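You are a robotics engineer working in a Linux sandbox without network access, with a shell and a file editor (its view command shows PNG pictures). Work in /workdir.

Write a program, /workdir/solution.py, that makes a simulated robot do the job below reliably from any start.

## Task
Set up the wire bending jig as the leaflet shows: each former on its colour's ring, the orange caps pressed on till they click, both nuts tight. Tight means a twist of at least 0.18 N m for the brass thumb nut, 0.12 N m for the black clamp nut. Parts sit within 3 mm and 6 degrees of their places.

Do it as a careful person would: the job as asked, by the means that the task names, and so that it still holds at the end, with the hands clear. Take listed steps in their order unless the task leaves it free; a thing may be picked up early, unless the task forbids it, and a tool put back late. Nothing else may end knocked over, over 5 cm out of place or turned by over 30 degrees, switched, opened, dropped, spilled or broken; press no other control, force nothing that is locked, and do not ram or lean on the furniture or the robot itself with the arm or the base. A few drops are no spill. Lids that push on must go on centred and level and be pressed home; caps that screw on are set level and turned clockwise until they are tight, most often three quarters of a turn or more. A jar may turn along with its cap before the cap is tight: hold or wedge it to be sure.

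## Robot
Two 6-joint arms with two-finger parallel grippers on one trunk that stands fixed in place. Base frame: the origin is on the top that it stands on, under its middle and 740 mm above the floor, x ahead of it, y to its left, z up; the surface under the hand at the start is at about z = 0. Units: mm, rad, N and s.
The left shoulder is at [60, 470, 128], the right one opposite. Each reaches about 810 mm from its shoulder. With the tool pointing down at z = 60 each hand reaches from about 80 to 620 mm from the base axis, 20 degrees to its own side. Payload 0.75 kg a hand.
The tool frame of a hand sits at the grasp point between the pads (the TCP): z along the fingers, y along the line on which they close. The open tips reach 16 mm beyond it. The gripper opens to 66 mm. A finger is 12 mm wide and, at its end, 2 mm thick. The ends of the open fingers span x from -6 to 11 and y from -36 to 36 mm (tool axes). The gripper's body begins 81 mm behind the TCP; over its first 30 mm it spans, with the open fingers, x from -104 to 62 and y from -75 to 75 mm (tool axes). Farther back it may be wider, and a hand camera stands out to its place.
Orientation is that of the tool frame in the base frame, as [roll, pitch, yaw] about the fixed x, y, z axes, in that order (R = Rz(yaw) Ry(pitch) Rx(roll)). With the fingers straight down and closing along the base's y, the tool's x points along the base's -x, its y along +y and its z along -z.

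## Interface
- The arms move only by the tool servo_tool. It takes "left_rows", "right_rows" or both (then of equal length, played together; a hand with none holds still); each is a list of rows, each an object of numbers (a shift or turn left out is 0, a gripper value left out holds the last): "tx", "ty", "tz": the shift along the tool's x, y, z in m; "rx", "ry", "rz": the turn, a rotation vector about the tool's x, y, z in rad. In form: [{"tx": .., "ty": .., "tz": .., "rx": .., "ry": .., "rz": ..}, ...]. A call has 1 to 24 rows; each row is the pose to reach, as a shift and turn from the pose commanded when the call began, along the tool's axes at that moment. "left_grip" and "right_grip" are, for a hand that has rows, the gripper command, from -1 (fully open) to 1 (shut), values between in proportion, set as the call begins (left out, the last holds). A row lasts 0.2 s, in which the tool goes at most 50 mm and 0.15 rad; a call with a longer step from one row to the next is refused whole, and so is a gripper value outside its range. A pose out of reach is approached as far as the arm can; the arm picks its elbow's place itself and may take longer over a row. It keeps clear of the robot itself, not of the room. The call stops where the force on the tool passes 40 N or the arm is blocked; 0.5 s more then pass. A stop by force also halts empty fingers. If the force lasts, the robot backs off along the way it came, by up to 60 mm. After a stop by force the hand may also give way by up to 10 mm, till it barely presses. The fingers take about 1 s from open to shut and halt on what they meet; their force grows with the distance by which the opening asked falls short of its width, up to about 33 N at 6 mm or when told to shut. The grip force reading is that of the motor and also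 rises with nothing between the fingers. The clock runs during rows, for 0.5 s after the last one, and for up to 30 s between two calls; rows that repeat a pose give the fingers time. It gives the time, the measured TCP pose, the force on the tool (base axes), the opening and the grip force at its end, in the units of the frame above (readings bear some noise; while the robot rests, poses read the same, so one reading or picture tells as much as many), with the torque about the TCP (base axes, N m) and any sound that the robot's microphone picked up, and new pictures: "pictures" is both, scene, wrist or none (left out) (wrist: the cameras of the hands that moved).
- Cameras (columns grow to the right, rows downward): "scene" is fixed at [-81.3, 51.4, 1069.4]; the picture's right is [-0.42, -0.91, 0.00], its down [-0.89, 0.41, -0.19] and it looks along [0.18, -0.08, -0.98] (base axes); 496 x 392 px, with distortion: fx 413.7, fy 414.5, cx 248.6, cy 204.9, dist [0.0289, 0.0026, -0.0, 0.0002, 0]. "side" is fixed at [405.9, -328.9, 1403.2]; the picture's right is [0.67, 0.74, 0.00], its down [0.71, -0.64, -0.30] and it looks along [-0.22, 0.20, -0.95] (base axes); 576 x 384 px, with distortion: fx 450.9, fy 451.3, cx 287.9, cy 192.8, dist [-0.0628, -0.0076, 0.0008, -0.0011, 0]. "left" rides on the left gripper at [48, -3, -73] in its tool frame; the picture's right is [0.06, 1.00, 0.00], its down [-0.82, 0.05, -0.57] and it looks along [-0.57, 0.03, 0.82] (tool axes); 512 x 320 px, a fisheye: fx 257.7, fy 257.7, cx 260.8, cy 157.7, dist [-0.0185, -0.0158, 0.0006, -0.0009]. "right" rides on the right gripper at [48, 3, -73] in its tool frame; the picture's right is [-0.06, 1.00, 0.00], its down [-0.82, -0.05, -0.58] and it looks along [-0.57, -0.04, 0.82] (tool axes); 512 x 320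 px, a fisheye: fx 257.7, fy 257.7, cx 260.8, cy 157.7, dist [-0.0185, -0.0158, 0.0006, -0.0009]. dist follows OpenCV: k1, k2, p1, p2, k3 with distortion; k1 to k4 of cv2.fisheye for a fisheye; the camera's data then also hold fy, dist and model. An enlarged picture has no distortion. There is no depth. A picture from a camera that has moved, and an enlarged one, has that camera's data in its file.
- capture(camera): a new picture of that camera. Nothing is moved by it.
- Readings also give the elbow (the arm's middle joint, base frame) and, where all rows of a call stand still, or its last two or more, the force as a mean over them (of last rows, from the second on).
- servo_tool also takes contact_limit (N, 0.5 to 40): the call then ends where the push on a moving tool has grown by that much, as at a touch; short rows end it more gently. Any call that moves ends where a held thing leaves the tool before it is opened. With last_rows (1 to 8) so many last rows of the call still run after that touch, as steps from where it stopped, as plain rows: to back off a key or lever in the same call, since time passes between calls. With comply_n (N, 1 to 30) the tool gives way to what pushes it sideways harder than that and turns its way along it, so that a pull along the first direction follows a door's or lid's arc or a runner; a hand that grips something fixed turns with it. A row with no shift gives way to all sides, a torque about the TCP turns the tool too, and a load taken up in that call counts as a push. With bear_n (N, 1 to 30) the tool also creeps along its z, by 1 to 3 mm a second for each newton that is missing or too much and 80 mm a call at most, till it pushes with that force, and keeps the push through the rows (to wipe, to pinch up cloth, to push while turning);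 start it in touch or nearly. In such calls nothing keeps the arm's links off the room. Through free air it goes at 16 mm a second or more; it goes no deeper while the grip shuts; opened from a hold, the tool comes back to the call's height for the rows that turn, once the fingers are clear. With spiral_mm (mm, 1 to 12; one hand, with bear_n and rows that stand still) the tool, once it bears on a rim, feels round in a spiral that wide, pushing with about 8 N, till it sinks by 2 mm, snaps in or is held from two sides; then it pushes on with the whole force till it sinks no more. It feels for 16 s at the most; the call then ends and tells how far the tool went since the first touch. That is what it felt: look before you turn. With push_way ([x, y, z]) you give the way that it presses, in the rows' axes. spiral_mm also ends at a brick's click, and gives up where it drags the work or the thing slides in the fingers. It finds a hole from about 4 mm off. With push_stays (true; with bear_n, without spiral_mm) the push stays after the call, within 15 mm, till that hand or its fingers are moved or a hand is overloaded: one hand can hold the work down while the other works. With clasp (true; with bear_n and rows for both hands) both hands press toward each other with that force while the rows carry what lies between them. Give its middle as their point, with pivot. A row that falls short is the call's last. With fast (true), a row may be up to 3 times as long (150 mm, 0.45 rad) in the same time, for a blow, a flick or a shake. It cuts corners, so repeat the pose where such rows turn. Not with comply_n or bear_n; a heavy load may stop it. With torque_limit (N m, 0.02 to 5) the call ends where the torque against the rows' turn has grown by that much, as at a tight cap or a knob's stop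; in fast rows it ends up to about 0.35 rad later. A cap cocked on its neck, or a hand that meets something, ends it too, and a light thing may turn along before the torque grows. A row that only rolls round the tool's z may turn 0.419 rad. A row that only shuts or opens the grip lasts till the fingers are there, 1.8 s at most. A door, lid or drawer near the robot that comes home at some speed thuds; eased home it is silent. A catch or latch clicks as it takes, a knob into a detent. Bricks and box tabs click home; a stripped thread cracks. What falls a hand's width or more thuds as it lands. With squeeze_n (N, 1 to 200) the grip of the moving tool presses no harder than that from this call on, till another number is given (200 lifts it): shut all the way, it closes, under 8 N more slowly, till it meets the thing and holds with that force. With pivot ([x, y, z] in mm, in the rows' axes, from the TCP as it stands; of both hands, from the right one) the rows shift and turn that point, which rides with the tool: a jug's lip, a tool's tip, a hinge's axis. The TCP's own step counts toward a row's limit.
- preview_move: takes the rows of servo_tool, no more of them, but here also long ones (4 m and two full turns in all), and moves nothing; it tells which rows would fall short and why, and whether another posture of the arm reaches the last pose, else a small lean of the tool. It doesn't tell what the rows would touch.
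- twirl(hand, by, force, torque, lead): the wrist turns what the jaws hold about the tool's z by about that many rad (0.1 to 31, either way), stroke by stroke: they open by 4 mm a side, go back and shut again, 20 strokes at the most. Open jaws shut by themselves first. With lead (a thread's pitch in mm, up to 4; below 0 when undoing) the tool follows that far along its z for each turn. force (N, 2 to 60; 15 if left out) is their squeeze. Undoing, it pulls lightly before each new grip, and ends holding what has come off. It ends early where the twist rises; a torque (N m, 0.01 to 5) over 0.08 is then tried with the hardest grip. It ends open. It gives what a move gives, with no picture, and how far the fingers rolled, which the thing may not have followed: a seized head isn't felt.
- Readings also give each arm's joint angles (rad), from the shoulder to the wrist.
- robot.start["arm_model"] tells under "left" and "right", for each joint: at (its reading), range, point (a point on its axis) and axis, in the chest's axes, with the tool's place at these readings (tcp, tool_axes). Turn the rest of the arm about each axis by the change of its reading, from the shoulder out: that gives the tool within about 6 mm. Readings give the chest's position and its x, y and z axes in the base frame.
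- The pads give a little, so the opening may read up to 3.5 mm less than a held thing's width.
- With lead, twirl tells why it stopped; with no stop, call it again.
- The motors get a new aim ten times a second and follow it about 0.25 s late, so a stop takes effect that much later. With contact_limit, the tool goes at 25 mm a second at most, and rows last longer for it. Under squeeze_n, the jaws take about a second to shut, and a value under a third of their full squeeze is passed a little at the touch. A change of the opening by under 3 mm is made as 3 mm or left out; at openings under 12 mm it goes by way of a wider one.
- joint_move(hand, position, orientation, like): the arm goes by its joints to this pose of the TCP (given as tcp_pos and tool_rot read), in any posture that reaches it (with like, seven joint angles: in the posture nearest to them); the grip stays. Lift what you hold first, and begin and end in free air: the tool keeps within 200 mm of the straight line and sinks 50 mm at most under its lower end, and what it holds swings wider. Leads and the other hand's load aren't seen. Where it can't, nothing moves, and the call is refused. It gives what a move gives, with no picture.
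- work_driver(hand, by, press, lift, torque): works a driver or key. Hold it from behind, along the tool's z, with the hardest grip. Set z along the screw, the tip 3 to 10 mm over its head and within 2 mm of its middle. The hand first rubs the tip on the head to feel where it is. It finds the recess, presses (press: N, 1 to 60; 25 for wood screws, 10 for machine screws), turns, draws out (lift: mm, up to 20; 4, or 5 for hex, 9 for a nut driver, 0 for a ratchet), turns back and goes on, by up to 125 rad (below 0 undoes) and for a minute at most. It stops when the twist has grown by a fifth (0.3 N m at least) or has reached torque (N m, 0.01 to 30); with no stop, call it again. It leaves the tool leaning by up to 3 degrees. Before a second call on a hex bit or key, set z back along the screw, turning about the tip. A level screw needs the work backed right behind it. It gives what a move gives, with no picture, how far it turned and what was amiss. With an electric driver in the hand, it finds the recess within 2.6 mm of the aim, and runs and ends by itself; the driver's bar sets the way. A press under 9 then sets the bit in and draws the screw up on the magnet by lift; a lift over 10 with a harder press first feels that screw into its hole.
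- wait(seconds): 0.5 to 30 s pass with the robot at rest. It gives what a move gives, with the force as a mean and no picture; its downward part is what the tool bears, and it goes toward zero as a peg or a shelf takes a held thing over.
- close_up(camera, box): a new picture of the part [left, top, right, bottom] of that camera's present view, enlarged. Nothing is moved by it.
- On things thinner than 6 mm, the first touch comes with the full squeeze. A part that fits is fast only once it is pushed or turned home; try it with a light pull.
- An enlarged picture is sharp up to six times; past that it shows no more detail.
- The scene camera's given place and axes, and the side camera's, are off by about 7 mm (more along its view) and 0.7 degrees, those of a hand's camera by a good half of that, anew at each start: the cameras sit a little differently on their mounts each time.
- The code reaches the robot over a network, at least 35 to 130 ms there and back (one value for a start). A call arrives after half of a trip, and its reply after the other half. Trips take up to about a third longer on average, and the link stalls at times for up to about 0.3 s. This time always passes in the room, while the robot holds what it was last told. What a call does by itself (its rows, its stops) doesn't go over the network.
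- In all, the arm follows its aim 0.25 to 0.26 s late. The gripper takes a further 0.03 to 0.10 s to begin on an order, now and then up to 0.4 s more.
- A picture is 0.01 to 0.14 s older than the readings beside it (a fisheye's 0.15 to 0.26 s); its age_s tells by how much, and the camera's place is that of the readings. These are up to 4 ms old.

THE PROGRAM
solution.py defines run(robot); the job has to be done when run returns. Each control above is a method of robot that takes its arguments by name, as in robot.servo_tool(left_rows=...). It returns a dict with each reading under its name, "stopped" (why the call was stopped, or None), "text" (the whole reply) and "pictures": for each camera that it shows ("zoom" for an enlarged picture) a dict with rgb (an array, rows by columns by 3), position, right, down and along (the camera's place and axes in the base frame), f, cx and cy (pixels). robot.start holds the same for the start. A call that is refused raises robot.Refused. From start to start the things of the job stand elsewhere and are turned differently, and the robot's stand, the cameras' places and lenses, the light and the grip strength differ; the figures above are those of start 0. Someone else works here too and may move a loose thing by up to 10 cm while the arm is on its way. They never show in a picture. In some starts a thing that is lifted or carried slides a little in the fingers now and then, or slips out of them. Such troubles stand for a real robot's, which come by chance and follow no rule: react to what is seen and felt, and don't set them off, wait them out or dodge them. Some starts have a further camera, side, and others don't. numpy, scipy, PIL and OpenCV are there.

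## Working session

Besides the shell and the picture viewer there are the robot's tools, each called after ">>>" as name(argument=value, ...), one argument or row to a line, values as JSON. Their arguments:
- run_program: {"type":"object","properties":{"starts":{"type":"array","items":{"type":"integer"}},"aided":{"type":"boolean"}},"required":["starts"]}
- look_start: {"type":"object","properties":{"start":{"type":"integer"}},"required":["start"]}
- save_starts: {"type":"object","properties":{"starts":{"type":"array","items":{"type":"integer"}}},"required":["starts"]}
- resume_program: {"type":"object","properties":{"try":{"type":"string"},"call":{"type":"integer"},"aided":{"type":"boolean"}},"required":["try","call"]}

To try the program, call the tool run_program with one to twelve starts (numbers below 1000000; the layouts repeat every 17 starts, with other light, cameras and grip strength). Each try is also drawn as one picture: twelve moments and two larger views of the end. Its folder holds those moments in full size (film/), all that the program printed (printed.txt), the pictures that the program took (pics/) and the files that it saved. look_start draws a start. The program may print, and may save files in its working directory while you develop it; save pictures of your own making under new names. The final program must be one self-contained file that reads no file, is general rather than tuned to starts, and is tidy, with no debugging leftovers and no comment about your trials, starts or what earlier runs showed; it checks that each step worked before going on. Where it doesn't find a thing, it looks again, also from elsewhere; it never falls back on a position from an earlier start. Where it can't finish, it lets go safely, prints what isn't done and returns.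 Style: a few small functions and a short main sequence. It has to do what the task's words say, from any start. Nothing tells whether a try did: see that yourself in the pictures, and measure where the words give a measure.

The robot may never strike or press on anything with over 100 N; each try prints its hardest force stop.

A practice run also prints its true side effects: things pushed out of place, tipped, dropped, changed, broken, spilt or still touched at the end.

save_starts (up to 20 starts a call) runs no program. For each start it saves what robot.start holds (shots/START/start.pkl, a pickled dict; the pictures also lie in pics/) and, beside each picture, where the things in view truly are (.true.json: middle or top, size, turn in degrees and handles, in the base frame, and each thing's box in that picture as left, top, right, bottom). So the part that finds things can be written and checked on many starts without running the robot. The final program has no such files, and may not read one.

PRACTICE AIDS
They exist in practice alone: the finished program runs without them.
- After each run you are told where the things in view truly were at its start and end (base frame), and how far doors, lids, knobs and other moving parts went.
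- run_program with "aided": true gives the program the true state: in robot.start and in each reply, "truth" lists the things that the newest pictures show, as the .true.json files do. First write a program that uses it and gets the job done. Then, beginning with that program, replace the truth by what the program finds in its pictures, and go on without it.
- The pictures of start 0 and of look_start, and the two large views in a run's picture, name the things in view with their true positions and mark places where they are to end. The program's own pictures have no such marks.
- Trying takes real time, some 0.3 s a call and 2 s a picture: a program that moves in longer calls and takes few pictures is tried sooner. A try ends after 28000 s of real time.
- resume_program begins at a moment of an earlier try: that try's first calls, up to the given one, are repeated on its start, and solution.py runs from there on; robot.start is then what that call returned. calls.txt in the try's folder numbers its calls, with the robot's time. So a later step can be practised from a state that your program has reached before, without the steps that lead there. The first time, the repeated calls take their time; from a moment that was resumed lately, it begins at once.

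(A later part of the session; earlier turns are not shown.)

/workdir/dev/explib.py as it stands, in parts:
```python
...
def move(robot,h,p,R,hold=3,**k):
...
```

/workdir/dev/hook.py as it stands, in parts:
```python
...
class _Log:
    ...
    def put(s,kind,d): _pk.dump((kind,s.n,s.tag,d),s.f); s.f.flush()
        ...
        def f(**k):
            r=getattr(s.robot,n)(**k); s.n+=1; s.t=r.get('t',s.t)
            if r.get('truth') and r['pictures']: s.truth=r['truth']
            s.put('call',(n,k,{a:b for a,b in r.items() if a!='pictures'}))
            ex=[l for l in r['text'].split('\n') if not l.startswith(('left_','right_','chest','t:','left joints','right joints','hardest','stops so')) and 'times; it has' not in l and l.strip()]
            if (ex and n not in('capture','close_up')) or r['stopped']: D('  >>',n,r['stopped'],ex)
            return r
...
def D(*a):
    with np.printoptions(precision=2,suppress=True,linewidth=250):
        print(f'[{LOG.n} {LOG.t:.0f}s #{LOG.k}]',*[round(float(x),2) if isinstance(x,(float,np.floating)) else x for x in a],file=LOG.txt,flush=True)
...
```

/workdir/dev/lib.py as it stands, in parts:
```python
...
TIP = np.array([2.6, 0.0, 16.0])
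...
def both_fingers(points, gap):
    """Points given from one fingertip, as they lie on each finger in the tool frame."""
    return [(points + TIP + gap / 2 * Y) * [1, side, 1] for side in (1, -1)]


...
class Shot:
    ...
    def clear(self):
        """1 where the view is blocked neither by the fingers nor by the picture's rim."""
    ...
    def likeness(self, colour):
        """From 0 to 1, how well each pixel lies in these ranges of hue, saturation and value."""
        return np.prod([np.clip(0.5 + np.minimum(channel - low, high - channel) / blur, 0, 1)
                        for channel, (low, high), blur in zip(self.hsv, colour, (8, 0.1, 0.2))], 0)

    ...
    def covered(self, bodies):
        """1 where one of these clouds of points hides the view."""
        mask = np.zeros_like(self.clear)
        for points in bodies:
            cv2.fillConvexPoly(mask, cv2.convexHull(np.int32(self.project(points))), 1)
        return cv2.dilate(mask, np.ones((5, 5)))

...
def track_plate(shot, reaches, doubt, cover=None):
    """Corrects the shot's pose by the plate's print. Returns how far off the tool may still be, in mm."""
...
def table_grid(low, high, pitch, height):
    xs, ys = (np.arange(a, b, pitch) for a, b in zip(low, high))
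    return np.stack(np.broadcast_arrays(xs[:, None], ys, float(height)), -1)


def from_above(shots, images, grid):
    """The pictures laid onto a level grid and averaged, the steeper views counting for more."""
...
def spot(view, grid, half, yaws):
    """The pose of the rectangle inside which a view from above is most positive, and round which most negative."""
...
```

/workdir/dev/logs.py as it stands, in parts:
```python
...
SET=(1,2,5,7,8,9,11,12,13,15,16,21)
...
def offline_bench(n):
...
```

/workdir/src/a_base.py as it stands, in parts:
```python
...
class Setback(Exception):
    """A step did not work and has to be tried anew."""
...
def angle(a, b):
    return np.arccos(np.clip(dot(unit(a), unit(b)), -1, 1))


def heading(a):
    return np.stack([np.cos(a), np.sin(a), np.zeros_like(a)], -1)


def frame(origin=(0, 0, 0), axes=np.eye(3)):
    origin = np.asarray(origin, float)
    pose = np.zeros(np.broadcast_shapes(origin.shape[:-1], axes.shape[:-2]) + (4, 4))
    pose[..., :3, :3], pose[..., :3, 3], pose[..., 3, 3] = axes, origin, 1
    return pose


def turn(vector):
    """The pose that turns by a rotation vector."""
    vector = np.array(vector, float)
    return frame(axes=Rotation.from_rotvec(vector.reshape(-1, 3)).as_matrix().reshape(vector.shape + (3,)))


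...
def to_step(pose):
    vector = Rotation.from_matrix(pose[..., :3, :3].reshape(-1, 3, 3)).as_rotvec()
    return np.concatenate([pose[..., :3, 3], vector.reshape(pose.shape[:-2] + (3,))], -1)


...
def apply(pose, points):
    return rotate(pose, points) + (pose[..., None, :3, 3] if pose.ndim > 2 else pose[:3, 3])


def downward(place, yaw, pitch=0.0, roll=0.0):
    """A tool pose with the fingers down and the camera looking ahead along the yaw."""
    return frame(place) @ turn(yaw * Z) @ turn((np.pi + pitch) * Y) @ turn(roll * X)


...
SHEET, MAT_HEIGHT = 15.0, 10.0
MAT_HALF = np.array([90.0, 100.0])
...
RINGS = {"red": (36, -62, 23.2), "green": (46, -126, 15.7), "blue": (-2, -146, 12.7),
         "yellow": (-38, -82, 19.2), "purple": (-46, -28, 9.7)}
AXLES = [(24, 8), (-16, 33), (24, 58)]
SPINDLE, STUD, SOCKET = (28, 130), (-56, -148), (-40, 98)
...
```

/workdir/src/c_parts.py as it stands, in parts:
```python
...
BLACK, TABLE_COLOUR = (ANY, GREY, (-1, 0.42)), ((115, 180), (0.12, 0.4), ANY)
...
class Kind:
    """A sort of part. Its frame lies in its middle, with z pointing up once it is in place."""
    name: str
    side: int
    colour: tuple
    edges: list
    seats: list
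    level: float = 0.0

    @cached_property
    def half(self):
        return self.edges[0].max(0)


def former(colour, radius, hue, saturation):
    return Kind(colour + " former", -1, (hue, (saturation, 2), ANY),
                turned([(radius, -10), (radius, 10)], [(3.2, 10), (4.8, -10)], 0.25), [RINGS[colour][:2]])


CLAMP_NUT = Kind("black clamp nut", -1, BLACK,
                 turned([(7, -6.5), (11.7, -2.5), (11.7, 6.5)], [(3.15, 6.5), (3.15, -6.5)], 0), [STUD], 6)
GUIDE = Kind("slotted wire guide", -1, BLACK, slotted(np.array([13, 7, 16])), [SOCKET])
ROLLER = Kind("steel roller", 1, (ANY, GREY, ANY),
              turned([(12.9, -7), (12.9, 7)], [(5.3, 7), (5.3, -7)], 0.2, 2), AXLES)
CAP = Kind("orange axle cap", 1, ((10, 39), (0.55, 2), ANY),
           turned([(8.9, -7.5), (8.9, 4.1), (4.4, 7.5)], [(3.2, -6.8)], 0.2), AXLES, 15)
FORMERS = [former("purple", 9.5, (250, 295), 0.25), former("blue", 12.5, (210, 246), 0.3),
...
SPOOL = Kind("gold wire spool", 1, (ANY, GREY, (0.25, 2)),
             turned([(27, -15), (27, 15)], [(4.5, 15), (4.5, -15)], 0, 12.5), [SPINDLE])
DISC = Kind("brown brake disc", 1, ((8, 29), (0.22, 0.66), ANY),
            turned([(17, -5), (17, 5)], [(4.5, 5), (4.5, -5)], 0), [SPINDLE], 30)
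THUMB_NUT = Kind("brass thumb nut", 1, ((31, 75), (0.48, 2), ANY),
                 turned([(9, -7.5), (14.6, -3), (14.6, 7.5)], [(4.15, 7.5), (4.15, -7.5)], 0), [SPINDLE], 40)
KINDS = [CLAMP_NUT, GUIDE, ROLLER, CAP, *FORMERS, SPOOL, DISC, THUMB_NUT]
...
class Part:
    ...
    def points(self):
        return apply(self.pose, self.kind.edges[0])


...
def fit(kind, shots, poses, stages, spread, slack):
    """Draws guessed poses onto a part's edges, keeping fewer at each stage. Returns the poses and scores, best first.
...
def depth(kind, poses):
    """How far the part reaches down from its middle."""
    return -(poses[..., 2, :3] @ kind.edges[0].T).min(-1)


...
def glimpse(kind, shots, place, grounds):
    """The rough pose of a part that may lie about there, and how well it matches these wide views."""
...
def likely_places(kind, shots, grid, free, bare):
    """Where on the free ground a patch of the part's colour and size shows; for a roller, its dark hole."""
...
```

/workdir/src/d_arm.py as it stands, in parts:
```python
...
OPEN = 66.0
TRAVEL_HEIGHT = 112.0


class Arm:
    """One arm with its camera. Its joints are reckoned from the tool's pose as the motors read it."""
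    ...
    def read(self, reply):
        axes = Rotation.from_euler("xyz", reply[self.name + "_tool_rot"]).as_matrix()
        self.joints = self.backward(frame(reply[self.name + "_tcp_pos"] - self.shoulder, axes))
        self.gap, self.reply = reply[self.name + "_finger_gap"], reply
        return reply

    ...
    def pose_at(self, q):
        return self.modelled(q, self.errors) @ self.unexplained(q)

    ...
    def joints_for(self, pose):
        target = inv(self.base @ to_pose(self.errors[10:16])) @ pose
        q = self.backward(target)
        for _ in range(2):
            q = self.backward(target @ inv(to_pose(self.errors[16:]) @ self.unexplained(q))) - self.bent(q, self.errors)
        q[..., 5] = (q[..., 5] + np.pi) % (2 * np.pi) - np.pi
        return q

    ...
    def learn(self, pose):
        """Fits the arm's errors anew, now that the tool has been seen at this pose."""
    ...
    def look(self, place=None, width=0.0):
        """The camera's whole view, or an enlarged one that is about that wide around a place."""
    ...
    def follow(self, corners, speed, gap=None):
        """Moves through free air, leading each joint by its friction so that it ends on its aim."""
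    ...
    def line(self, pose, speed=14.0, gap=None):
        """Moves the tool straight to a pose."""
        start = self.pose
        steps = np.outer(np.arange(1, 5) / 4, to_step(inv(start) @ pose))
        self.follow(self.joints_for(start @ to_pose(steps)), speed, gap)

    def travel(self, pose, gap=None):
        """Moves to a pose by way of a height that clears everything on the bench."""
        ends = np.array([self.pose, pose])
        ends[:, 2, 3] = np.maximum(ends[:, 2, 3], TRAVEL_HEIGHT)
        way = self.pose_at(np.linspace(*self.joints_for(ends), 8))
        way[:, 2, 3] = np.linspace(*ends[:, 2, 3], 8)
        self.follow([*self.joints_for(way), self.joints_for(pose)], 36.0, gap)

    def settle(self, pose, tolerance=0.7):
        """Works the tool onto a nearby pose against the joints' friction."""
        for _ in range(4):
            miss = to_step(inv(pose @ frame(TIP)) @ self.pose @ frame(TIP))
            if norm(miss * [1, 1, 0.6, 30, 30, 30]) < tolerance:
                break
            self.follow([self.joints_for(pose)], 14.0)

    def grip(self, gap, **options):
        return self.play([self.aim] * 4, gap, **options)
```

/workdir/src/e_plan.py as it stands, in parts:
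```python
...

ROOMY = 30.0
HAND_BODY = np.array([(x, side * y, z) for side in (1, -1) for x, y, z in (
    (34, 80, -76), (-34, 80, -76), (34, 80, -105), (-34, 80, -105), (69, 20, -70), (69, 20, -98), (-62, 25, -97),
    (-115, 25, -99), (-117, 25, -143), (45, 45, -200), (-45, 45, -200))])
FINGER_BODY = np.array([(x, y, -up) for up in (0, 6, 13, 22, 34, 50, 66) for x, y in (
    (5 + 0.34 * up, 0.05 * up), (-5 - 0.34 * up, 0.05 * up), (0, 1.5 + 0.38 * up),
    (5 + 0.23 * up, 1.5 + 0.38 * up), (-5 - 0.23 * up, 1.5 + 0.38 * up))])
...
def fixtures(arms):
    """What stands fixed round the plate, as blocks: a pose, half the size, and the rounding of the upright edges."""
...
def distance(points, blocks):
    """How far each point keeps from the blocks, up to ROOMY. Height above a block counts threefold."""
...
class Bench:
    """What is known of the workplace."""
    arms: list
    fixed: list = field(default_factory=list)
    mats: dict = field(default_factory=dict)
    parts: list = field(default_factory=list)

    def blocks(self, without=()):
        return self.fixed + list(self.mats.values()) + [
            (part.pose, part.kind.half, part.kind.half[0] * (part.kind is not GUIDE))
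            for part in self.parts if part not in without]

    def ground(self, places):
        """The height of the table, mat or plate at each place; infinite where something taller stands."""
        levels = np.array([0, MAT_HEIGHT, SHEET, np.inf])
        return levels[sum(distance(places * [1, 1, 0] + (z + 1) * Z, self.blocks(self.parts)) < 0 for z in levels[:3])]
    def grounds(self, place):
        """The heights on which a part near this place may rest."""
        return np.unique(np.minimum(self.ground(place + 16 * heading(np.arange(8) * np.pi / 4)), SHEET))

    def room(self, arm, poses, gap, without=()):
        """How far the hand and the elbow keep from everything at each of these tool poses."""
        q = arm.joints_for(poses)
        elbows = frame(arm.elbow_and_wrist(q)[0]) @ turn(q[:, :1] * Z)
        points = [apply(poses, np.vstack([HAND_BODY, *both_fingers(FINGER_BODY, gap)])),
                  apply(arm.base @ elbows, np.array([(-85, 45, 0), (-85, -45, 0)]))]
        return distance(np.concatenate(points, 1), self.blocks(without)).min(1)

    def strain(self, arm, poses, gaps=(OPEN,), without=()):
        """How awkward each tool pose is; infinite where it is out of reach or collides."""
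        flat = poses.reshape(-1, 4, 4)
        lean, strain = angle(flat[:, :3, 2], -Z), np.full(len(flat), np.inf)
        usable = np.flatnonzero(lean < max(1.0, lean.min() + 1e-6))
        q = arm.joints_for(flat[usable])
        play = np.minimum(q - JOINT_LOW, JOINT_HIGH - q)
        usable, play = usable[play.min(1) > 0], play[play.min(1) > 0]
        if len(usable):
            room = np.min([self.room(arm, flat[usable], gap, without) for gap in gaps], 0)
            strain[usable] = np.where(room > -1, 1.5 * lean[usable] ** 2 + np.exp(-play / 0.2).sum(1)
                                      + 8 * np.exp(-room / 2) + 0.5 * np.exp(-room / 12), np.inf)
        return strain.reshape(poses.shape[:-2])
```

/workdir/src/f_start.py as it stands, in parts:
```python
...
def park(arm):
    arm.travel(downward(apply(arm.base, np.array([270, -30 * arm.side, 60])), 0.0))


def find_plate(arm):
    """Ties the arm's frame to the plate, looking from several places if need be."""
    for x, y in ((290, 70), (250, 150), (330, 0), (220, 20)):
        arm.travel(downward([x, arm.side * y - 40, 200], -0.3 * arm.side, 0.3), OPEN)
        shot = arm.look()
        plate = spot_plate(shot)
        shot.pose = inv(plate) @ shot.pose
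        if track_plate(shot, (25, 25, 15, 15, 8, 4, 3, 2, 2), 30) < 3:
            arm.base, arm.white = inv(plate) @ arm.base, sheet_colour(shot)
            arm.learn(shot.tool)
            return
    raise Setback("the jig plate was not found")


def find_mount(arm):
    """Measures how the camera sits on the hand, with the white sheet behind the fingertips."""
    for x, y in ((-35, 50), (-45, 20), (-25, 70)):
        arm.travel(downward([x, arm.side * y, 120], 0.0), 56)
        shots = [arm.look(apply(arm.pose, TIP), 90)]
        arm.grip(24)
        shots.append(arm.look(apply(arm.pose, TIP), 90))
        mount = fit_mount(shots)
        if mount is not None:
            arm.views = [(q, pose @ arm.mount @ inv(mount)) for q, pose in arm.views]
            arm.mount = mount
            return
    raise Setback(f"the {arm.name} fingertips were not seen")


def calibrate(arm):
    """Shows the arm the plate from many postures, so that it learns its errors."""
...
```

View /workdir/dev/v.png

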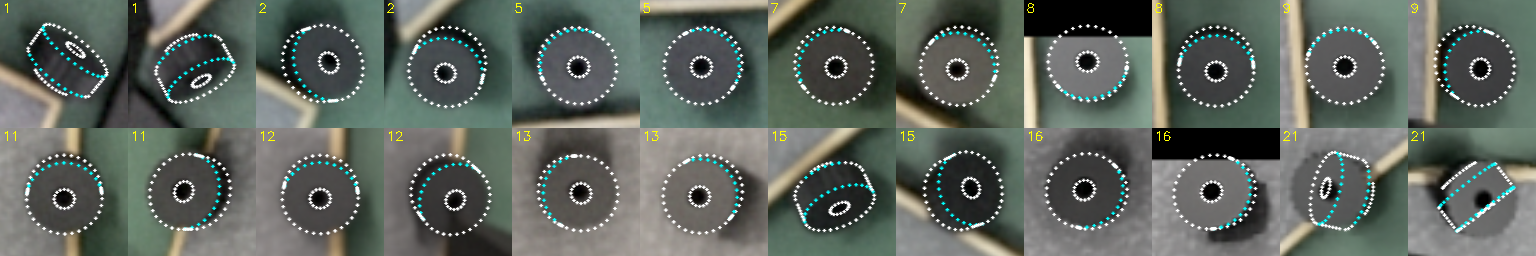

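```bash
cd /workdir && python3 - <<'E'
s=open('src/a_base.py').read()
s=s.replace('''def downward(place, yaw, pitch=0.0, roll=0.0):''','''def spin(angles, axis=Z):
    return turn(np.multiply.outer(angles, axis))


def circle(count):
    return np.arange(count) * 2 * np.pi / count


def downward(place, yaw, pitch=0.0, roll=0.0):''').replace("frame(place) @ turn(yaw * Z) @ turn((np.pi + pitch) * Y) @ turn(roll * X)","frame(place) @ spin(yaw) @ spin(np.pi + pitch, Y) @ spin(roll, X)")
open('src/a_base.py','w').write(s)
s=open('src/d_arm.py').read()
a=s.index("    def travel"); b=s.index("    def settle")
s=s[:a]+'''    def route(self, pose, height):
        """The postures on the way to a pose, at no less than this height."""
        ends = np.array([self.pose, pose])
        ends[:, 2, 3] = np.maximum(ends[:, 2, 3], height)
        way = self.pose_at(np.linspace(*self.joints_for(ends), 24))
        way[:, 2, 3] = np.linspace(*ends[:, 2, 3], 24)
        return self.joints_for(way)

'''+s[b:]
s=s.replace("TRAVEL_HEIGHT = 112.0\n","")
open('src/d_arm.py','w').write(s)
s=open('src/c_parts.py').read()
s=s.replace("    level: float = 0.0\n","    level: float\n    pin: float\n")
s=s.replace("[RINGS[colour][:2]])","[RINGS[colour][:2]], 0, 16)").replace("[STUD], 6)","[STUD], 6, 21)").replace("[SOCKET])","[SOCKET], 0, 9)").replace("2), AXLES)","2), AXLES, 0, 23)").replace("AXLES, 15)","AXLES, 15, 23)").replace("[SPINDLE])","[SPINDLE], 0, 54)").replace("[SPINDLE], 30)","[SPINDLE], 30, 54)").replace("[SPINDLE], 40)","[SPINDLE], 40, 54)")
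s=s.replace('''    """A sort of part. Its frame lies in its middle, with z pointing up once it is in place."""''','''    """A sort of part. Its frame lies in its middle, with z pointing up once it is in place.

    It is laid out on one side of the plate. Level is how high it sits over the sheet, pin the top of what takes it.
    """''')
s=s.replace('''        return self.edges[0].max(0)
''','''        return self.edges[0].max(0)

    def seated(self, seat):
        return frame([*seat, SHEET + self.level + self.half[2]])

    def width(self, holds):
        """Its width between the fingers."""
        return 2 * (self.half[abs(holds[..., :3, 1]).argmax(-1)])
''')
open('src/c_parts.py','w').write(s)
s=open('src/e_plan.py').read()
s=s.replace("    parts: list = field(default_factory=list)\n","    parts: list = field(default_factory=list)\n    hints: list = field(default_factory=list)\n")
s=s.replace('''    def room(self, arm, poses, gap, without=()):''','''    def room(self, arm, poses, gaps, without=()):''').replace('''        points = [apply(poses, np.vstack([HAND_BODY, *both_fingers(FINGER_BODY, gap)])),
                  apply(arm.base @ elbows, np.array([(-85, 45, 0), (-85, -45, 0)]))]
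''','''        points = [apply(poses, body) for body in (HAND_BODY, *both_fingers(FINGER_BODY, np.reshape(gaps, (-1, 1, 1))))]
        points.append(apply(arm.base @ elbows, np.array([(-85, 45, 0), (-85, -45, 0)])))
''').replace("def strain(self, arm, poses, gaps=(OPEN,), without=()):","def strain(self, arm, poses, widths=OPEN - SPARE, without=()):").replace('''            room = np.min([self.room(arm, flat[usable], gap, without) for gap in gaps], 0)
''','''            widths = np.broadcast_to(widths, poses.shape[:-2]).ravel()[usable]
            room = np.min([self.room(arm, flat[usable], widths + spare, without) for spare in (2, SPARE)], 0)
''').replace("ROOMY = 30.0","ROOMY, SPARE = 30.0, 10.0\nPINCH = TIP - 5 * Z")
s+='''    def move(self, arm, pose, gap=None):
        """Takes the tool to a pose by the lowest way that keeps the hand and its load clear."""
        routes, rooms = [arm.route(pose, height) for height in (80, 100, 120, 150, 190, 240)], []
        for poses in map(arm.pose_at, routes):
            load = distance(poses[:, :3, 3] - 36 * Z, self.blocks()).min() - ROOMY
            rooms.append(min(self.room(arm, poses, OPEN).min() - 12, load))
        arm.follow([*routes[np.argmax(rooms)], arm.joints_for(pose)], 36.0, gap)


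def likenesses(kind):
    """The turns that leave a part looking the same."""
    return spin(circle(2 if kind is GUIDE else 36))


@lru_cache
def holds_of(kind):
    """The ways to pinch a part, as tool poses in its frame, and how unsure each one is."""
    holds, doubts = [], []
    pitches, best = circle(36), {CLAMP_NUT: 3, THUMB_NUT: 2.5, SPOOL: -6, GUIDE: 1}.get(kind, 8 - kind.half[2])
    for closing, height in product([0 * Z, Z, X] if kind is GUIDE else [0 * Z], (-3, 0, 3)):
        for deeper in (0, 3):
            holds += list(frame((best + height) * Z) @ turn(closing * np.pi / 2) @ spin(np.pi + pitches, Y) @ frame(deeper * Z - PINCH))
            doubts += [0.25 * abs(height) + 0.1 * deeper] * len(pitches)
    return np.array(holds), np.array(doubts)


def seat_options(bench, arm, part, seat, holds):
    """The poses in which a part may go onto its seat, and the strain of each with each hold."""
    kind = part.kind
    slant = angle(holds[:, :3, 2], -Z) / (0.1 if kind in (CLAMP_NUT, THUMB_NUT) else 0.55)
    goals = kind.seated(seat) @ likenesses(kind)
    strain = np.full((len(goals), len(holds)), np.inf)
    if (slant < 1).any():
        strain[:, slant < 1] = np.max([bench.strain(arm, frame(lift * Z) @ goals[:, None] @ holds[slant < 1], kind.width(holds[slant < 1]), [part])
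                                       for lift in (0, kind.pin - kind.level + 15)], 0)
    return goals, strain + 4 * slant ** 2


def resting_places(bench, part):
    """Poses on free ground in which a part can be put down to be taken anew, upright or on its side."""
    grid = table_grid((-135, -400), (150, 401), 15, 0).reshape(-1, 3)
    heights = bench.ground(grid[:, None] + (norm(part.kind.half) + 8) * heading(circle(8)))
    level = (heights == heights[:, :1]).all(1) & (heights[:, 0] < SHEET)
    grid = grid[level] + heights[level, :1] * Z
    rooms = distance(grid[:, None] + 4 * Z + 40 * heading(circle(8)) + 7 * Z, bench.blocks([part])).mean(1)
    rooms += 2 * distance(grid + 10 * Z, bench.blocks([part]))
    reaches = np.array([norm((grid - arm.foot)[:, :2], axis=1) for arm in bench.arms])
    handy = 0.1 * abs(reaches.min(0) - 330) + 0.03 * norm(grid - part.place, axis=1)
    spots = grid[[np.argmax(rooms - handy), np.argmax(rooms - 0.3 * reaches.max(0))]]
    turns = np.concatenate([spin(circle(12)), spin(circle(12)) @ turn(np.pi / 2 * (X if part.kind is GUIDE else Y))])
    return np.concatenate([frame(spot + depth(part.kind, turns)[:, None] * Z) @ turns for spot in spots])


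def rest_options(bench, arm, part, rests, holds):
    """Both ways round for each resting place, and the strain of each with each hold."""
    goals = rests[:, None] @ spin(circle(2))
    return goals, bench.strain(arm, goals[:, :, None] @ holds, part.kind.width(holds), [part])


def onward_strain(bench, part, seat, rests):
    """For each resting place, the least strain of getting the part from there to its seat."""
    holds, doubts = holds_of(part.kind)
    seating = np.array([seat_options(bench, arm, part, seat, holds)[1].min(0) for arm in bench.arms])
    resting = np.array([rest_options(bench, arm, part, rests, holds)[1].min(1) for arm in bench.arms])
    onward = np.full(len(rests), np.inf)
    for _ in range(3):
        held = np.minimum(seating, (resting + onward[:, None]).min(1))
        onward = 3 + (resting + held[:, None] + doubts).min((0, 2))
    return onward


def plan(bench, part, seat, starts):
    """Chooses among starts of (arm, holds, strain so far) the arm, the hold's index, and where to put the part."""
    choices = []

    def consider(arm, goals, strain, seats):
        goal, hold = np.unravel_index(strain.argmin(), strain.shape)
        choices.append((strain.min(), arm, hold, goals[goal], seats))

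    for arm, holds, so_far in starts:
        goals, strain = seat_options(bench, arm, part, seat, holds)
        consider(arm, goals, strain + so_far, True)
    if min(choice[0] for choice in choices) > 5 + min(np.min(start[2]) for start in starts):
        rests = resting_places(bench, part)
        onward = onward_strain(bench, part, seat, rests)
        for arm, holds, so_far in starts:
            goals, strain = rest_options(bench, arm, part, rests, holds)
            consider(arm, goals.reshape(-1, 4, 4), (strain + onward[:, None, None]).reshape(-1, len(holds)) + so_far, False)
    strain, *choice = min(choices, key=lambda choice: choice[0])
    if np.isinf(strain):
        raise Setback(f"no way was found to get the {part.kind.name} to its place")
    return choice

'''
open('src/e_plan.py','w').write(s)
s=open('src/f_start.py').read()
s=s.replace("arm.travel(","bench.move(arm, ").replace("(arm):","(bench, arm):").replace("find_plate(arm)","find_plate(bench, arm)").replace("find_mount(arm)","find_mount(bench, arm)")
s=s.replace('''def park(bench, arm):
    bench.move(arm, downward(apply(arm.base, np.array([270, -30 * arm.side, 60])), 0.0))
''','''def park(bench, arm):
    pose = downward(apply(arm.base, np.array([250, -30 * arm.side, 60])), 0.0)
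    if norm((arm.pose - pose)[:3, 3]) > 40:
        bench.move(arm, pose, OPEN)


def take_turn(bench, arm):
    """Gets the other arm out of this one's way."""
    park(bench, bench.arms[arm is bench.arms[0]])
    return arm
''')
s=s.replace("    find_mount(bench, arm)\n    for","    find_mount(bench, arm)\n    shots = []\n    for").replace("            arm.learn(shot.tool)\n    if len(arm.views) < 6:","            arm.learn(shot.tool)\n            shots.append(shot)\n    if len(shots) < 5:")
s=s.rstrip()+'''
    return shots


def spot_off_table(shots, low, high, height, half):
    """The pose of a rectangle of this size that lies on the green table."""
    grid = table_grid(low, high, 2, height)
    return spot(from_above(shots, [0.5 - shot.likeness(TABLE_COLOUR) for shot in shots], grid)[0], grid, half, range(-14, 15))


def get_to_know(bench):
    """Calibrates both arms and notes what stands fixed, the leaning leaflet included."""
    shots = [shot for arm in bench.arms for shot in calibrate(bench, take_turn(bench, arm))]
    foot = spot_off_table(shots, (110, -320), (290, 320), 0, (10, 210))
    leaflet = foot @ frame(-10 * X) @ turn(0.5 * Y) @ frame([100, 0, 150]), np.array([100, 215, 160]), 0
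    bench.fixed = [*fixtures(bench.arms), leaflet]

'''
open('src/f_start.py','w').write(s)
E
rm src/f2_find.py; cat > src/g_find.py <<'E'

# ---------------------------------------------------------------- searching the bench

def viewpoints(bench, arm, place, ahead, height, yaws=circle(24)):
    """Tool poses that have a place that far ahead of them, and the strain of each."""
    poses = downward([*place[:2], height] - ahead * heading(yaws), yaws)
    return poses, bench.strain(arm, poses) + 0.2 * norm(arm.joints_for(poses) - arm.joints, axis=1)


def nearest_arm(bench, place):
    return take_turn(bench, min(bench.arms, key=lambda arm: norm(arm.foot[:2] - place[:2])))


def overlap(a, b):
    return norm((a.place - b.place)[:2]) < 0.75 * (a.kind.half[:2].min() + b.kind.half[:2].min())


def sightings(bench, shots, low, high, kinds):
    """All that looks like a loose part in this area, best first."""
    grid = table_grid(low, high, 2.5, 0)
    ground = bench.ground(grid)
    free = ndimage.binary_erosion(np.isfinite(ground), iterations=2, border_value=1)
    seen = [Part(kind, *glimpse(kind, shots, place, bench.grounds(place))) for kind in kinds
            for place in likely_places(kind, shots, grid, free, ndimage.binary_erosion(ground == 0))]
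    return sorted((part for part in seen if part.score > 0.12), key=lambda part: -part.score)


def survey(bench, places):
    """Looks down at these places and renews what is known of the loose parts round them."""
    shots = []
    for place in places:
        arm = nearest_arm(bench, place)
        poses, strain = viewpoints(bench, arm, place, 25, 150)
        if np.isfinite(strain.min()):
            bench.move(arm, poses[strain.argmin()], OPEN)
            shots.append(arm.look())
    low, high = places.min(0)[:2] - 100, places.max(0)[:2] + 100
    if arm.side not in bench.mats:
        bench.mats[arm.side] = spot_off_table(shots, low + 80, high - 80, MAT_HEIGHT, MAT_HALF), np.array([*MAT_HALF, MAT_HEIGHT]), 0
    bench.parts = [part for part in bench.parts if part.placed or norm((places - part.place)[:, :2], axis=1).min() > 80]
    bench.hints = []
    missing = {kind: len(kind.seats) - sum(part.kind is kind for part in bench.parts) for kind in KINDS}
    for part in sightings(bench, shots, low, high, [kind for kind in KINDS if missing[kind] > 0 and kind.side in bench.mats]):
        if not any(overlap(part, other) for other in bench.parts + bench.hints):
            (bench.parts if missing[part.kind] > 0 else bench.hints).append(part)
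            missing[part.kind] -= 1


def rows_of(xs, ys):
    """Places on a grid, in a to-and-fro order."""
    return np.array([(x, y, 0.0) for k, y in enumerate(ys) for x in xs[::(-1) ** k]])


def search_areas(bench, kind, last):
    """Ever wider sets of places to look at, beginning near where the part was last."""
    side = kind.side
    if last is not None:
        yield last * [1, 1, 0] + rows_of((-55, 55), (-55, 55))
    yield rows_of((-45, 45, 135), side * np.array([215, 320, 425]))
    yield rows_of((-140, -45, 45, 135), side * np.array([110, 0, -110]))
    yield np.vstack([rows_of((-145,), side * np.array([215, 320])), rows_of((0, 115, 230), [530 * side]),
                     rows_of((230,), side * np.array([420, 310]))])
    yield rows_of((-45, 45, 135), side * np.array([-215, -320, -425]))


def inspect(bench, part):
    """Looks closely at a sighted part from two sides. Returns the part that is truly there, or None."""
    arm, shots = nearest_arm(bench, part.place), []

    def look_from(pose):
        bench.move(arm, pose, OPEN)
        shots.append(arm.look(part.place, 2 * norm(part.kind.half) + 45))

    poses, strain = viewpoints(bench, arm, part.place, 45, 80)
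    rolls = arm.joints_for(poses)[:, 5]
    pairs = 1.2 * strain[:, None] + strain + 3 * (abs(rolls[:, None] - rolls) - 1.8) ** 2
    if np.isinf(pairs.min()):
        return None
    for k in np.unravel_index(pairs.argmin(), pairs.shape):
        look_from(poses[k])
    rivals = [kind for kind in (CLAMP_NUT, GUIDE) if part.kind.colour == BLACK] or [part.kind]
    found = max((Part(kind, *locate(kind, shots, part.place, bench.grounds(part.place)), True) for kind in rivals),
                key=lambda part: part.score)
    return found if found.score > 0.26 else None


def find(bench, kind, last):
    """A loose part of this kind, measured afresh."""
    areas = None
    while True:
        known = [part for part in bench.parts + bench.hints if not part.placed
                 and (part.kind is kind or part.kind.colour == kind.colour and not part.inspected)]
        if not known:
            areas = areas or search_areas(bench, kind, last)
            places = next(areas, None)
            if places is None:
                raise Setback(f"no {kind.name} was found")
            survey(bench, places)
            continue
        part = max(known, key=lambda part: part.score + (part.kind is kind))
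        found = inspect(bench, part)
        (bench.parts if part in bench.parts else bench.hints).remove(part)
        if found:
            bench.parts = [other for other in bench.parts if other.placed or not overlap(found, other)] + [found]
            if found.kind is kind:
                return found
        last = part.place if last is None else last

E
cat > src/h_job.py <<'E'

# ---------------------------------------------------------------- handling

FINE = ((4, 12), (2.5, 6), (1.8, 3), (1.2, 1), (0.9, 1), (0.7, 1))


def pick_up(bench, part, seat):
    """Takes the part in the way that suits its further journey. Returns the arm and its hold."""
    kind, (holds, doubts) = part.kind, holds_of(part.kind)
    poses = part.pose @ likenesses(kind)
    strains = {arm: bench.strain(arm, poses[:, None] @ holds, kind.width(holds), [part]) + doubts for arm in bench.arms}
    arm, k, _, _ = plan(bench, part, seat, [(arm, holds, strain.min(0)) for arm, strain in strains.items()])
    part.pose, hold, width = poses[strains[arm][:, k].argmin()], holds[k], kind.width(holds[k])
    take_turn(bench, arm)
    bench.move(arm, part.pose @ hold @ frame(-(kind.half[2] + 18) * Z), width + SPARE)
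    shot = arm.look(part.place, 2 * norm(kind.half) + 30)
    (pose,), (score,) = fit(kind, [shot], part.pose[None], FINE[:4], [3, 3, 0.1, 0.003, 0.003, 0.03], 0.01)
    D('pregrasp',score,(pose-part.pose)[:3,3],'strain',strains[arm][:,k].min(),'lean',np.degrees(angle((pose@hold)[:3,2],-Z)))
    if score < 0.15:
        raise Setback(f"the {kind.name} is no longer where it was")
    part.pose = pose
    arm.line(pose @ hold, 9)
    arm.settle(pose @ hold, 1.0)
    D('at grasp',S(inv(pose@hold)@arm.pose))
    arm.grip(0)
    D('gripped',arm.gap,width,S(inv(pose@hold)@arm.pose))
    if not -4.5 < arm.gap - width < 2.5:
        raise Setback(f"the fingers missed the {kind.name}")
    bench.parts.remove(part)
    arm.line(frame(30 * Z) @ arm.pose)
    return arm, measure_hold(arm, kind, hold)


def measure_hold(arm, kind, hold):
    """How the part truly sits in the fingers."""
    held = inv(hold)
    shot = arm.look(apply(arm.pose, held[:3, 3]), 2 * norm(kind.half) + 25)
    shot.pose = shot.mount
    slips = np.array([frame(PINCH + [x, 0, z]) @ turn(tilt * Y) @ frame(-PINCH)
                      for x, z, tilt in product((0, -4, 4), (0, -4, 4), (0, -0.3, 0.3))])
    (held,), (score,) = fit(kind, [shot], slips @ held, FINE, [3, 0.3, 3, 0.01, 0.2, 0.01], 0.01)
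    D('hold',score,(held-inv(hold))[:3,3],S(held@hold)[3:]); LOG.put('held',(LOG.k,kind.name,held,inv(hold)))
    if score < 0.15:
        raise Setback(f"the {kind.name} was not seen in the fingers")
    return inv(held)


def sight_plate(bench, arm, *held):
    """Has the arm learn from a view of the plate where it is now."""
    shot = arm.look()
    if track_plate(shot, (6, 4, 3, 2, 2), 1.5, shot.covered([part.points for part in (*bench.parts, *held)])) < np.inf:
        arm.learn(shot.tool)


def lower(arm, target):
    """Feels the part down to where the tool has this pose, trying beside it wherever it meets a rim."""
    shifts = iter([*(1.2 * heading(circle(5))), *(2.4 * heading(circle(8)))])
    shift = np.zeros(3)
    while (height := (arm.pose - target)[2, 3]) > 1.5:
        arm.line(frame(shift + max(height - 7, -2) * Z) @ target, 4)
        D('lower',(arm.pose - target)[:3, 3],arm.reply[arm.name+'_ft_force'],arm.gap)
        if (arm.pose - target)[2, 3] > max(height - 2, 1.5):
            shift = next(shifts, None)
            if shift is None:
                raise Setback("the part would not go down")
            arm.settle(frame(shift + (height + 2.5) * Z) @ target)


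def let_go(arm):
    arm.grip(min(arm.gap + SPARE + 2, OPEN))
    arm.line(frame(40 * Z) @ arm.pose)


def put_down(bench, arm, part, hold, goal, seats):
    kind = part.kind
    rise = frame((kind.pin - kind.level + 4 if seats else 8) * Z)
    bench.move(arm, frame(5 * Z) @ rise @ goal @ hold)
    hold = measure_hold(arm, kind, hold)
    part.pose = arm.pose @ inv(hold)
    if seats:
        sight_plate(bench, arm, part)
    arm.settle(rise @ goal @ hold)
    D('hover',S(arm.pose@inv(hold)@inv(frame(axes=goal[:3,:3])))-np.r_[goal[:3,3],0,0,0])
    if seats and kind in (CLAMP_NUT, THUMB_NUT):
        for z in (10,7,4,1):
            arm.line(frame(z * Z) @ goal @ hold, 4)
            D('nut',(arm.pose - goal @ hold)[:3, 3],arm.reply[arm.name+'_ft_force'])
            if (arm.pose - goal @ hold)[2, 3]>z+3: break
        arm.look(goal[:3,3],70)
        r=arm.read(arm.robot.twirl(hand=arm.name,by=20,force=15,torque=0.18 if kind is CLAMP_NUT else 0.26,lead=1 if kind is CLAMP_NUT else 1.25)); arm.aim=arm.joints
        D('twirled',S(inv(goal@hold)@arm.pose))
    elif seats and kind is CAP:
        for z in (6,3,0,-4,-8,-12,-16,-20,-25):
            arm.line(frame(z * Z) @ goal @ hold, 4)
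            D('cap',z,(arm.pose - goal @ hold)[:3, 3],arm.reply[arm.name+'_ft_force'])
            if 'click' in arm.reply['text']: break
        arm.line(arm.pose)
    else:
        lower(arm, goal @ hold)
    let_go(arm)
    part.pose, part.placed = goal, seats
    bench.parts.append(part)
    arm.look(goal[:3,3],80); TRUE(part)


def fit_part(bench, kind, seat):
    last = None
    for _ in range(5):
        try:
            part = find(bench, kind, last); TRUE(part)
            last = part.place
            arm, hold = pick_up(bench, part, seat)
            _, _, goal, seats = plan(bench, part, seat, [(arm, hold[None], 0)])
            put_down(bench, arm, part, hold, goal, seats)
            if seats:
                return
        except Setback as setback:
            D('SETBACK',setback); print(setback)
            for arm in bench.arms:
                if arm.gap < 60: let_go(arm)
            return


def run(robot):
    bench = Bench([Arm(robot, "left"), Arm(robot, "right")])
    get_to_know(bench)
    for kind in KINDS:
        for seat in kind.seats:
            robot.tag=kind.name; D('=====',kind.name)
            fit_part(bench, kind, seat)
    for arm in bench.arms:
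        park(bench, arm)
E
cat > dev/hook2.py <<'E'
def S(p): return to_step(p)*[1,1,1,57.3,57.3,57.3]
def TRUE(part):
    if not LOG.truth: return D('part',part.kind.name,part.place,round(np.degrees(angle(part.pose[:3,2],Z))),part.score)
    C=np.array([t['centre'] for t in LOG.truth if 'plate' in t['name']][0])*[1,1,0]
    t=min(LOG.truth,key=lambda t:norm(t['centre']-C-part.place)+999*(t['name']!=part.kind.name))
    D('part',part.kind.name,part.place,round(np.degrees(angle(part.pose[:3,2],Z))),part.score,'TRUE',*((t['centre']-C,t.get('tilt',0)) if t['name']==part.kind.name else ()))
_sv=survey
def survey(bench,places):
    _sv(bench,places); D('survey',[(p.kind.name[:6],*p.place[:2].round().astype(int).tolist(),round(float(p.score),2)) for p in bench.parts if not p.placed],'hints',[(p.kind.name[:6],*p.place[:2].round().astype(int).tolist(),round(float(p.score),2)) for p in bench.hints])
_lc=locate
def locate(kind,shots,place,grounds):
    r=_lc(kind,shots,place,grounds); LOG.put('located',(LOG.k,len(shots),kind.name,place,grounds,r))
    if r[1]<.33: D('locate',kind.name,r[0][:3,3],r[1])
    return r
E
./build.sh dev; cd dev; cat > t11.py <<'E'
from logs import *; from lib import *; import time
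np.set_printoptions(precision=1,suppress=True,linewidth=220)
fits=pickle.load(open('fits.pkl','rb')); K={k.name:k for k in KINDS}
for n in SET:
    st,sh,B=offline_bench(n); t0=time.time()
    B.parts=[Part(K[f[2]],f[3].copy()) for f in fits if f[0]==n and not f[7]]; out=[]
    for k in KINDS:
        for seat,part in zip(k.seats,[p for p in B.parts if p.kind is k]):
          tilt=round(np.degrees(angle(part.pose[:3,2],Z))); o=''
          for it in range(4):
            holds,doubts=holds_of(k); poses=part.pose@likenesses(k)
            st_={a:B.strain(a,poses[:,None]@holds,k.width(holds),[part])+doubts for a in B.arms}
            try: arm,i,goal,seats=plan(B,part,seat,[(a,holds,s.min(0)) for a,s in st_.items()])
            except Setback as e: o+='FAIL'; break
            P=poses[st_[arm][:,i].argmin()]@holds[i]; c=st_[arm][:,i].min(); c2=B.strain(arm,(goal@holds[i])[None],k.width(holds[i]),[part])[0]
            if c>2.5 or c2>2.5 or not seats or it: o+=f" {arm.name[0]} h{i//36} pick{np.degrees(angle(P[:3,2],-Z)):.0f}/{c:.1f} put{np.degrees(angle((goal@holds[i])[:3,2],-Z)):.0f}/{c2:.1f}"+('' if seats else f"@{goal[0,3]:.0f},{goal[1,3]:.0f}")
            part.pose=goal
            if seats: break
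          if o: out.append(f'{k.name[:6]}({tilt}){o}')
    print(n,round(time.time()-t0),' | '.join(out))
E
OPENBLAS_NUM_THREADS=1 python3 t11.py
```

```text
1 7 orange(88) l h4 pick38/2.6 put50/1.5@0,245 l h2 pick0/0.4 put0/0.6
2 7 purple(88) r h5 pick40/6.1 put50/1.9@0,-280 r h2 pick0/0.4 put0/0.4
5 9 orange(85) l h4 pick35/4.4 put50/1.5@60,245 l h2 pick0/0.4 put0/0.6 | purple(88) r h4 pick38/2.3 put50/1.5@105,-370 r h2 pick0/0.4 put0/0.4
7 5 brass (51) l h2 pick51/2.9 put0/0.3
8 10 slotte(90) r h14 pick0/2.1 put0/1.0@135,5 l h9 pick40/3.8 put50/1.7@-135,140 l h2 pick0/0.3 put0/0.4
9 17 slotte(90) r h10 pick1/5.1 put0/0.8@-135,-40 r h9 pick40/3.7 put50/1.6@-135,-40 r h8 pick0/0.2 put0/0.4 | orange(89) l h4 pick49/6.2 put40/1.0@0,290 l h2 pick10/0.8 put10/1.0 | purple(88) r h2 pick2/0.4 put0/0.3@-135,-40 r h4 pick40/2.1 put50/1.7@-135,-40 r h2 pick0/0.4 put0/0.4 | brass (18) l h2 pick22/1.0 put40/1.1@75,350 l h2 pick0/0.2 put0/0.3
11 10 slotte(90)FAIL | orange(88) l h2 pick22/1.5 put20/0.7@-135,155 l h4 pick50/3.2 put40/1.1@-135,155 l h2 pick0/0.5 put0/0.6
12 8 orange(178) l h0 pick49/2.3 put40/1.7@30,365 l h4 pick40/2.4 put50/1.5@30,365 l h2 pick0/0.4 put0/0.8
13 9 orange(178) l h0 pick51/2.4 put40/1.6@15,350 l h4 pick40/2.4 put50/1.5@15,350 l h2 pick0/0.4 put0/1.1 | brass (1) l h2 pick19/0.5 put20/0.5@30,365 l h2 pick0/0.2 put0/0.3
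15 6 brass (39) l h2 pick20/0.7 put20/0.5@15,305 l h2 pick0/0.2 put0/0.2
16 12 orange(178) l h0 pick51/2.4 put40/1.7@0,290 l h4 pick40/2.4 put50/1.5@0,290 l h2 pick0/0.4 put0/0.8 | orange(178) l h0 pick40/2.0 put50/2.1@0,275 l h4 pick40/2.4 put50/1.5@0,275 l h2 pick0/0.4 put0/0.6
21 14 slotte(90) r h14 pick1/2.3 put0/0.8@-135,-145 r h9 pick40/3.8 put50/1.5@-135,-145 r h8 pick10/0.2 put10/0.9 | orange(178) l h0 pick38/2.5 put50/2.1@15,245 l h4 pick40/2.4 put50/1.5@15,245 l h2 pick0/0.4 put0/0.6
```

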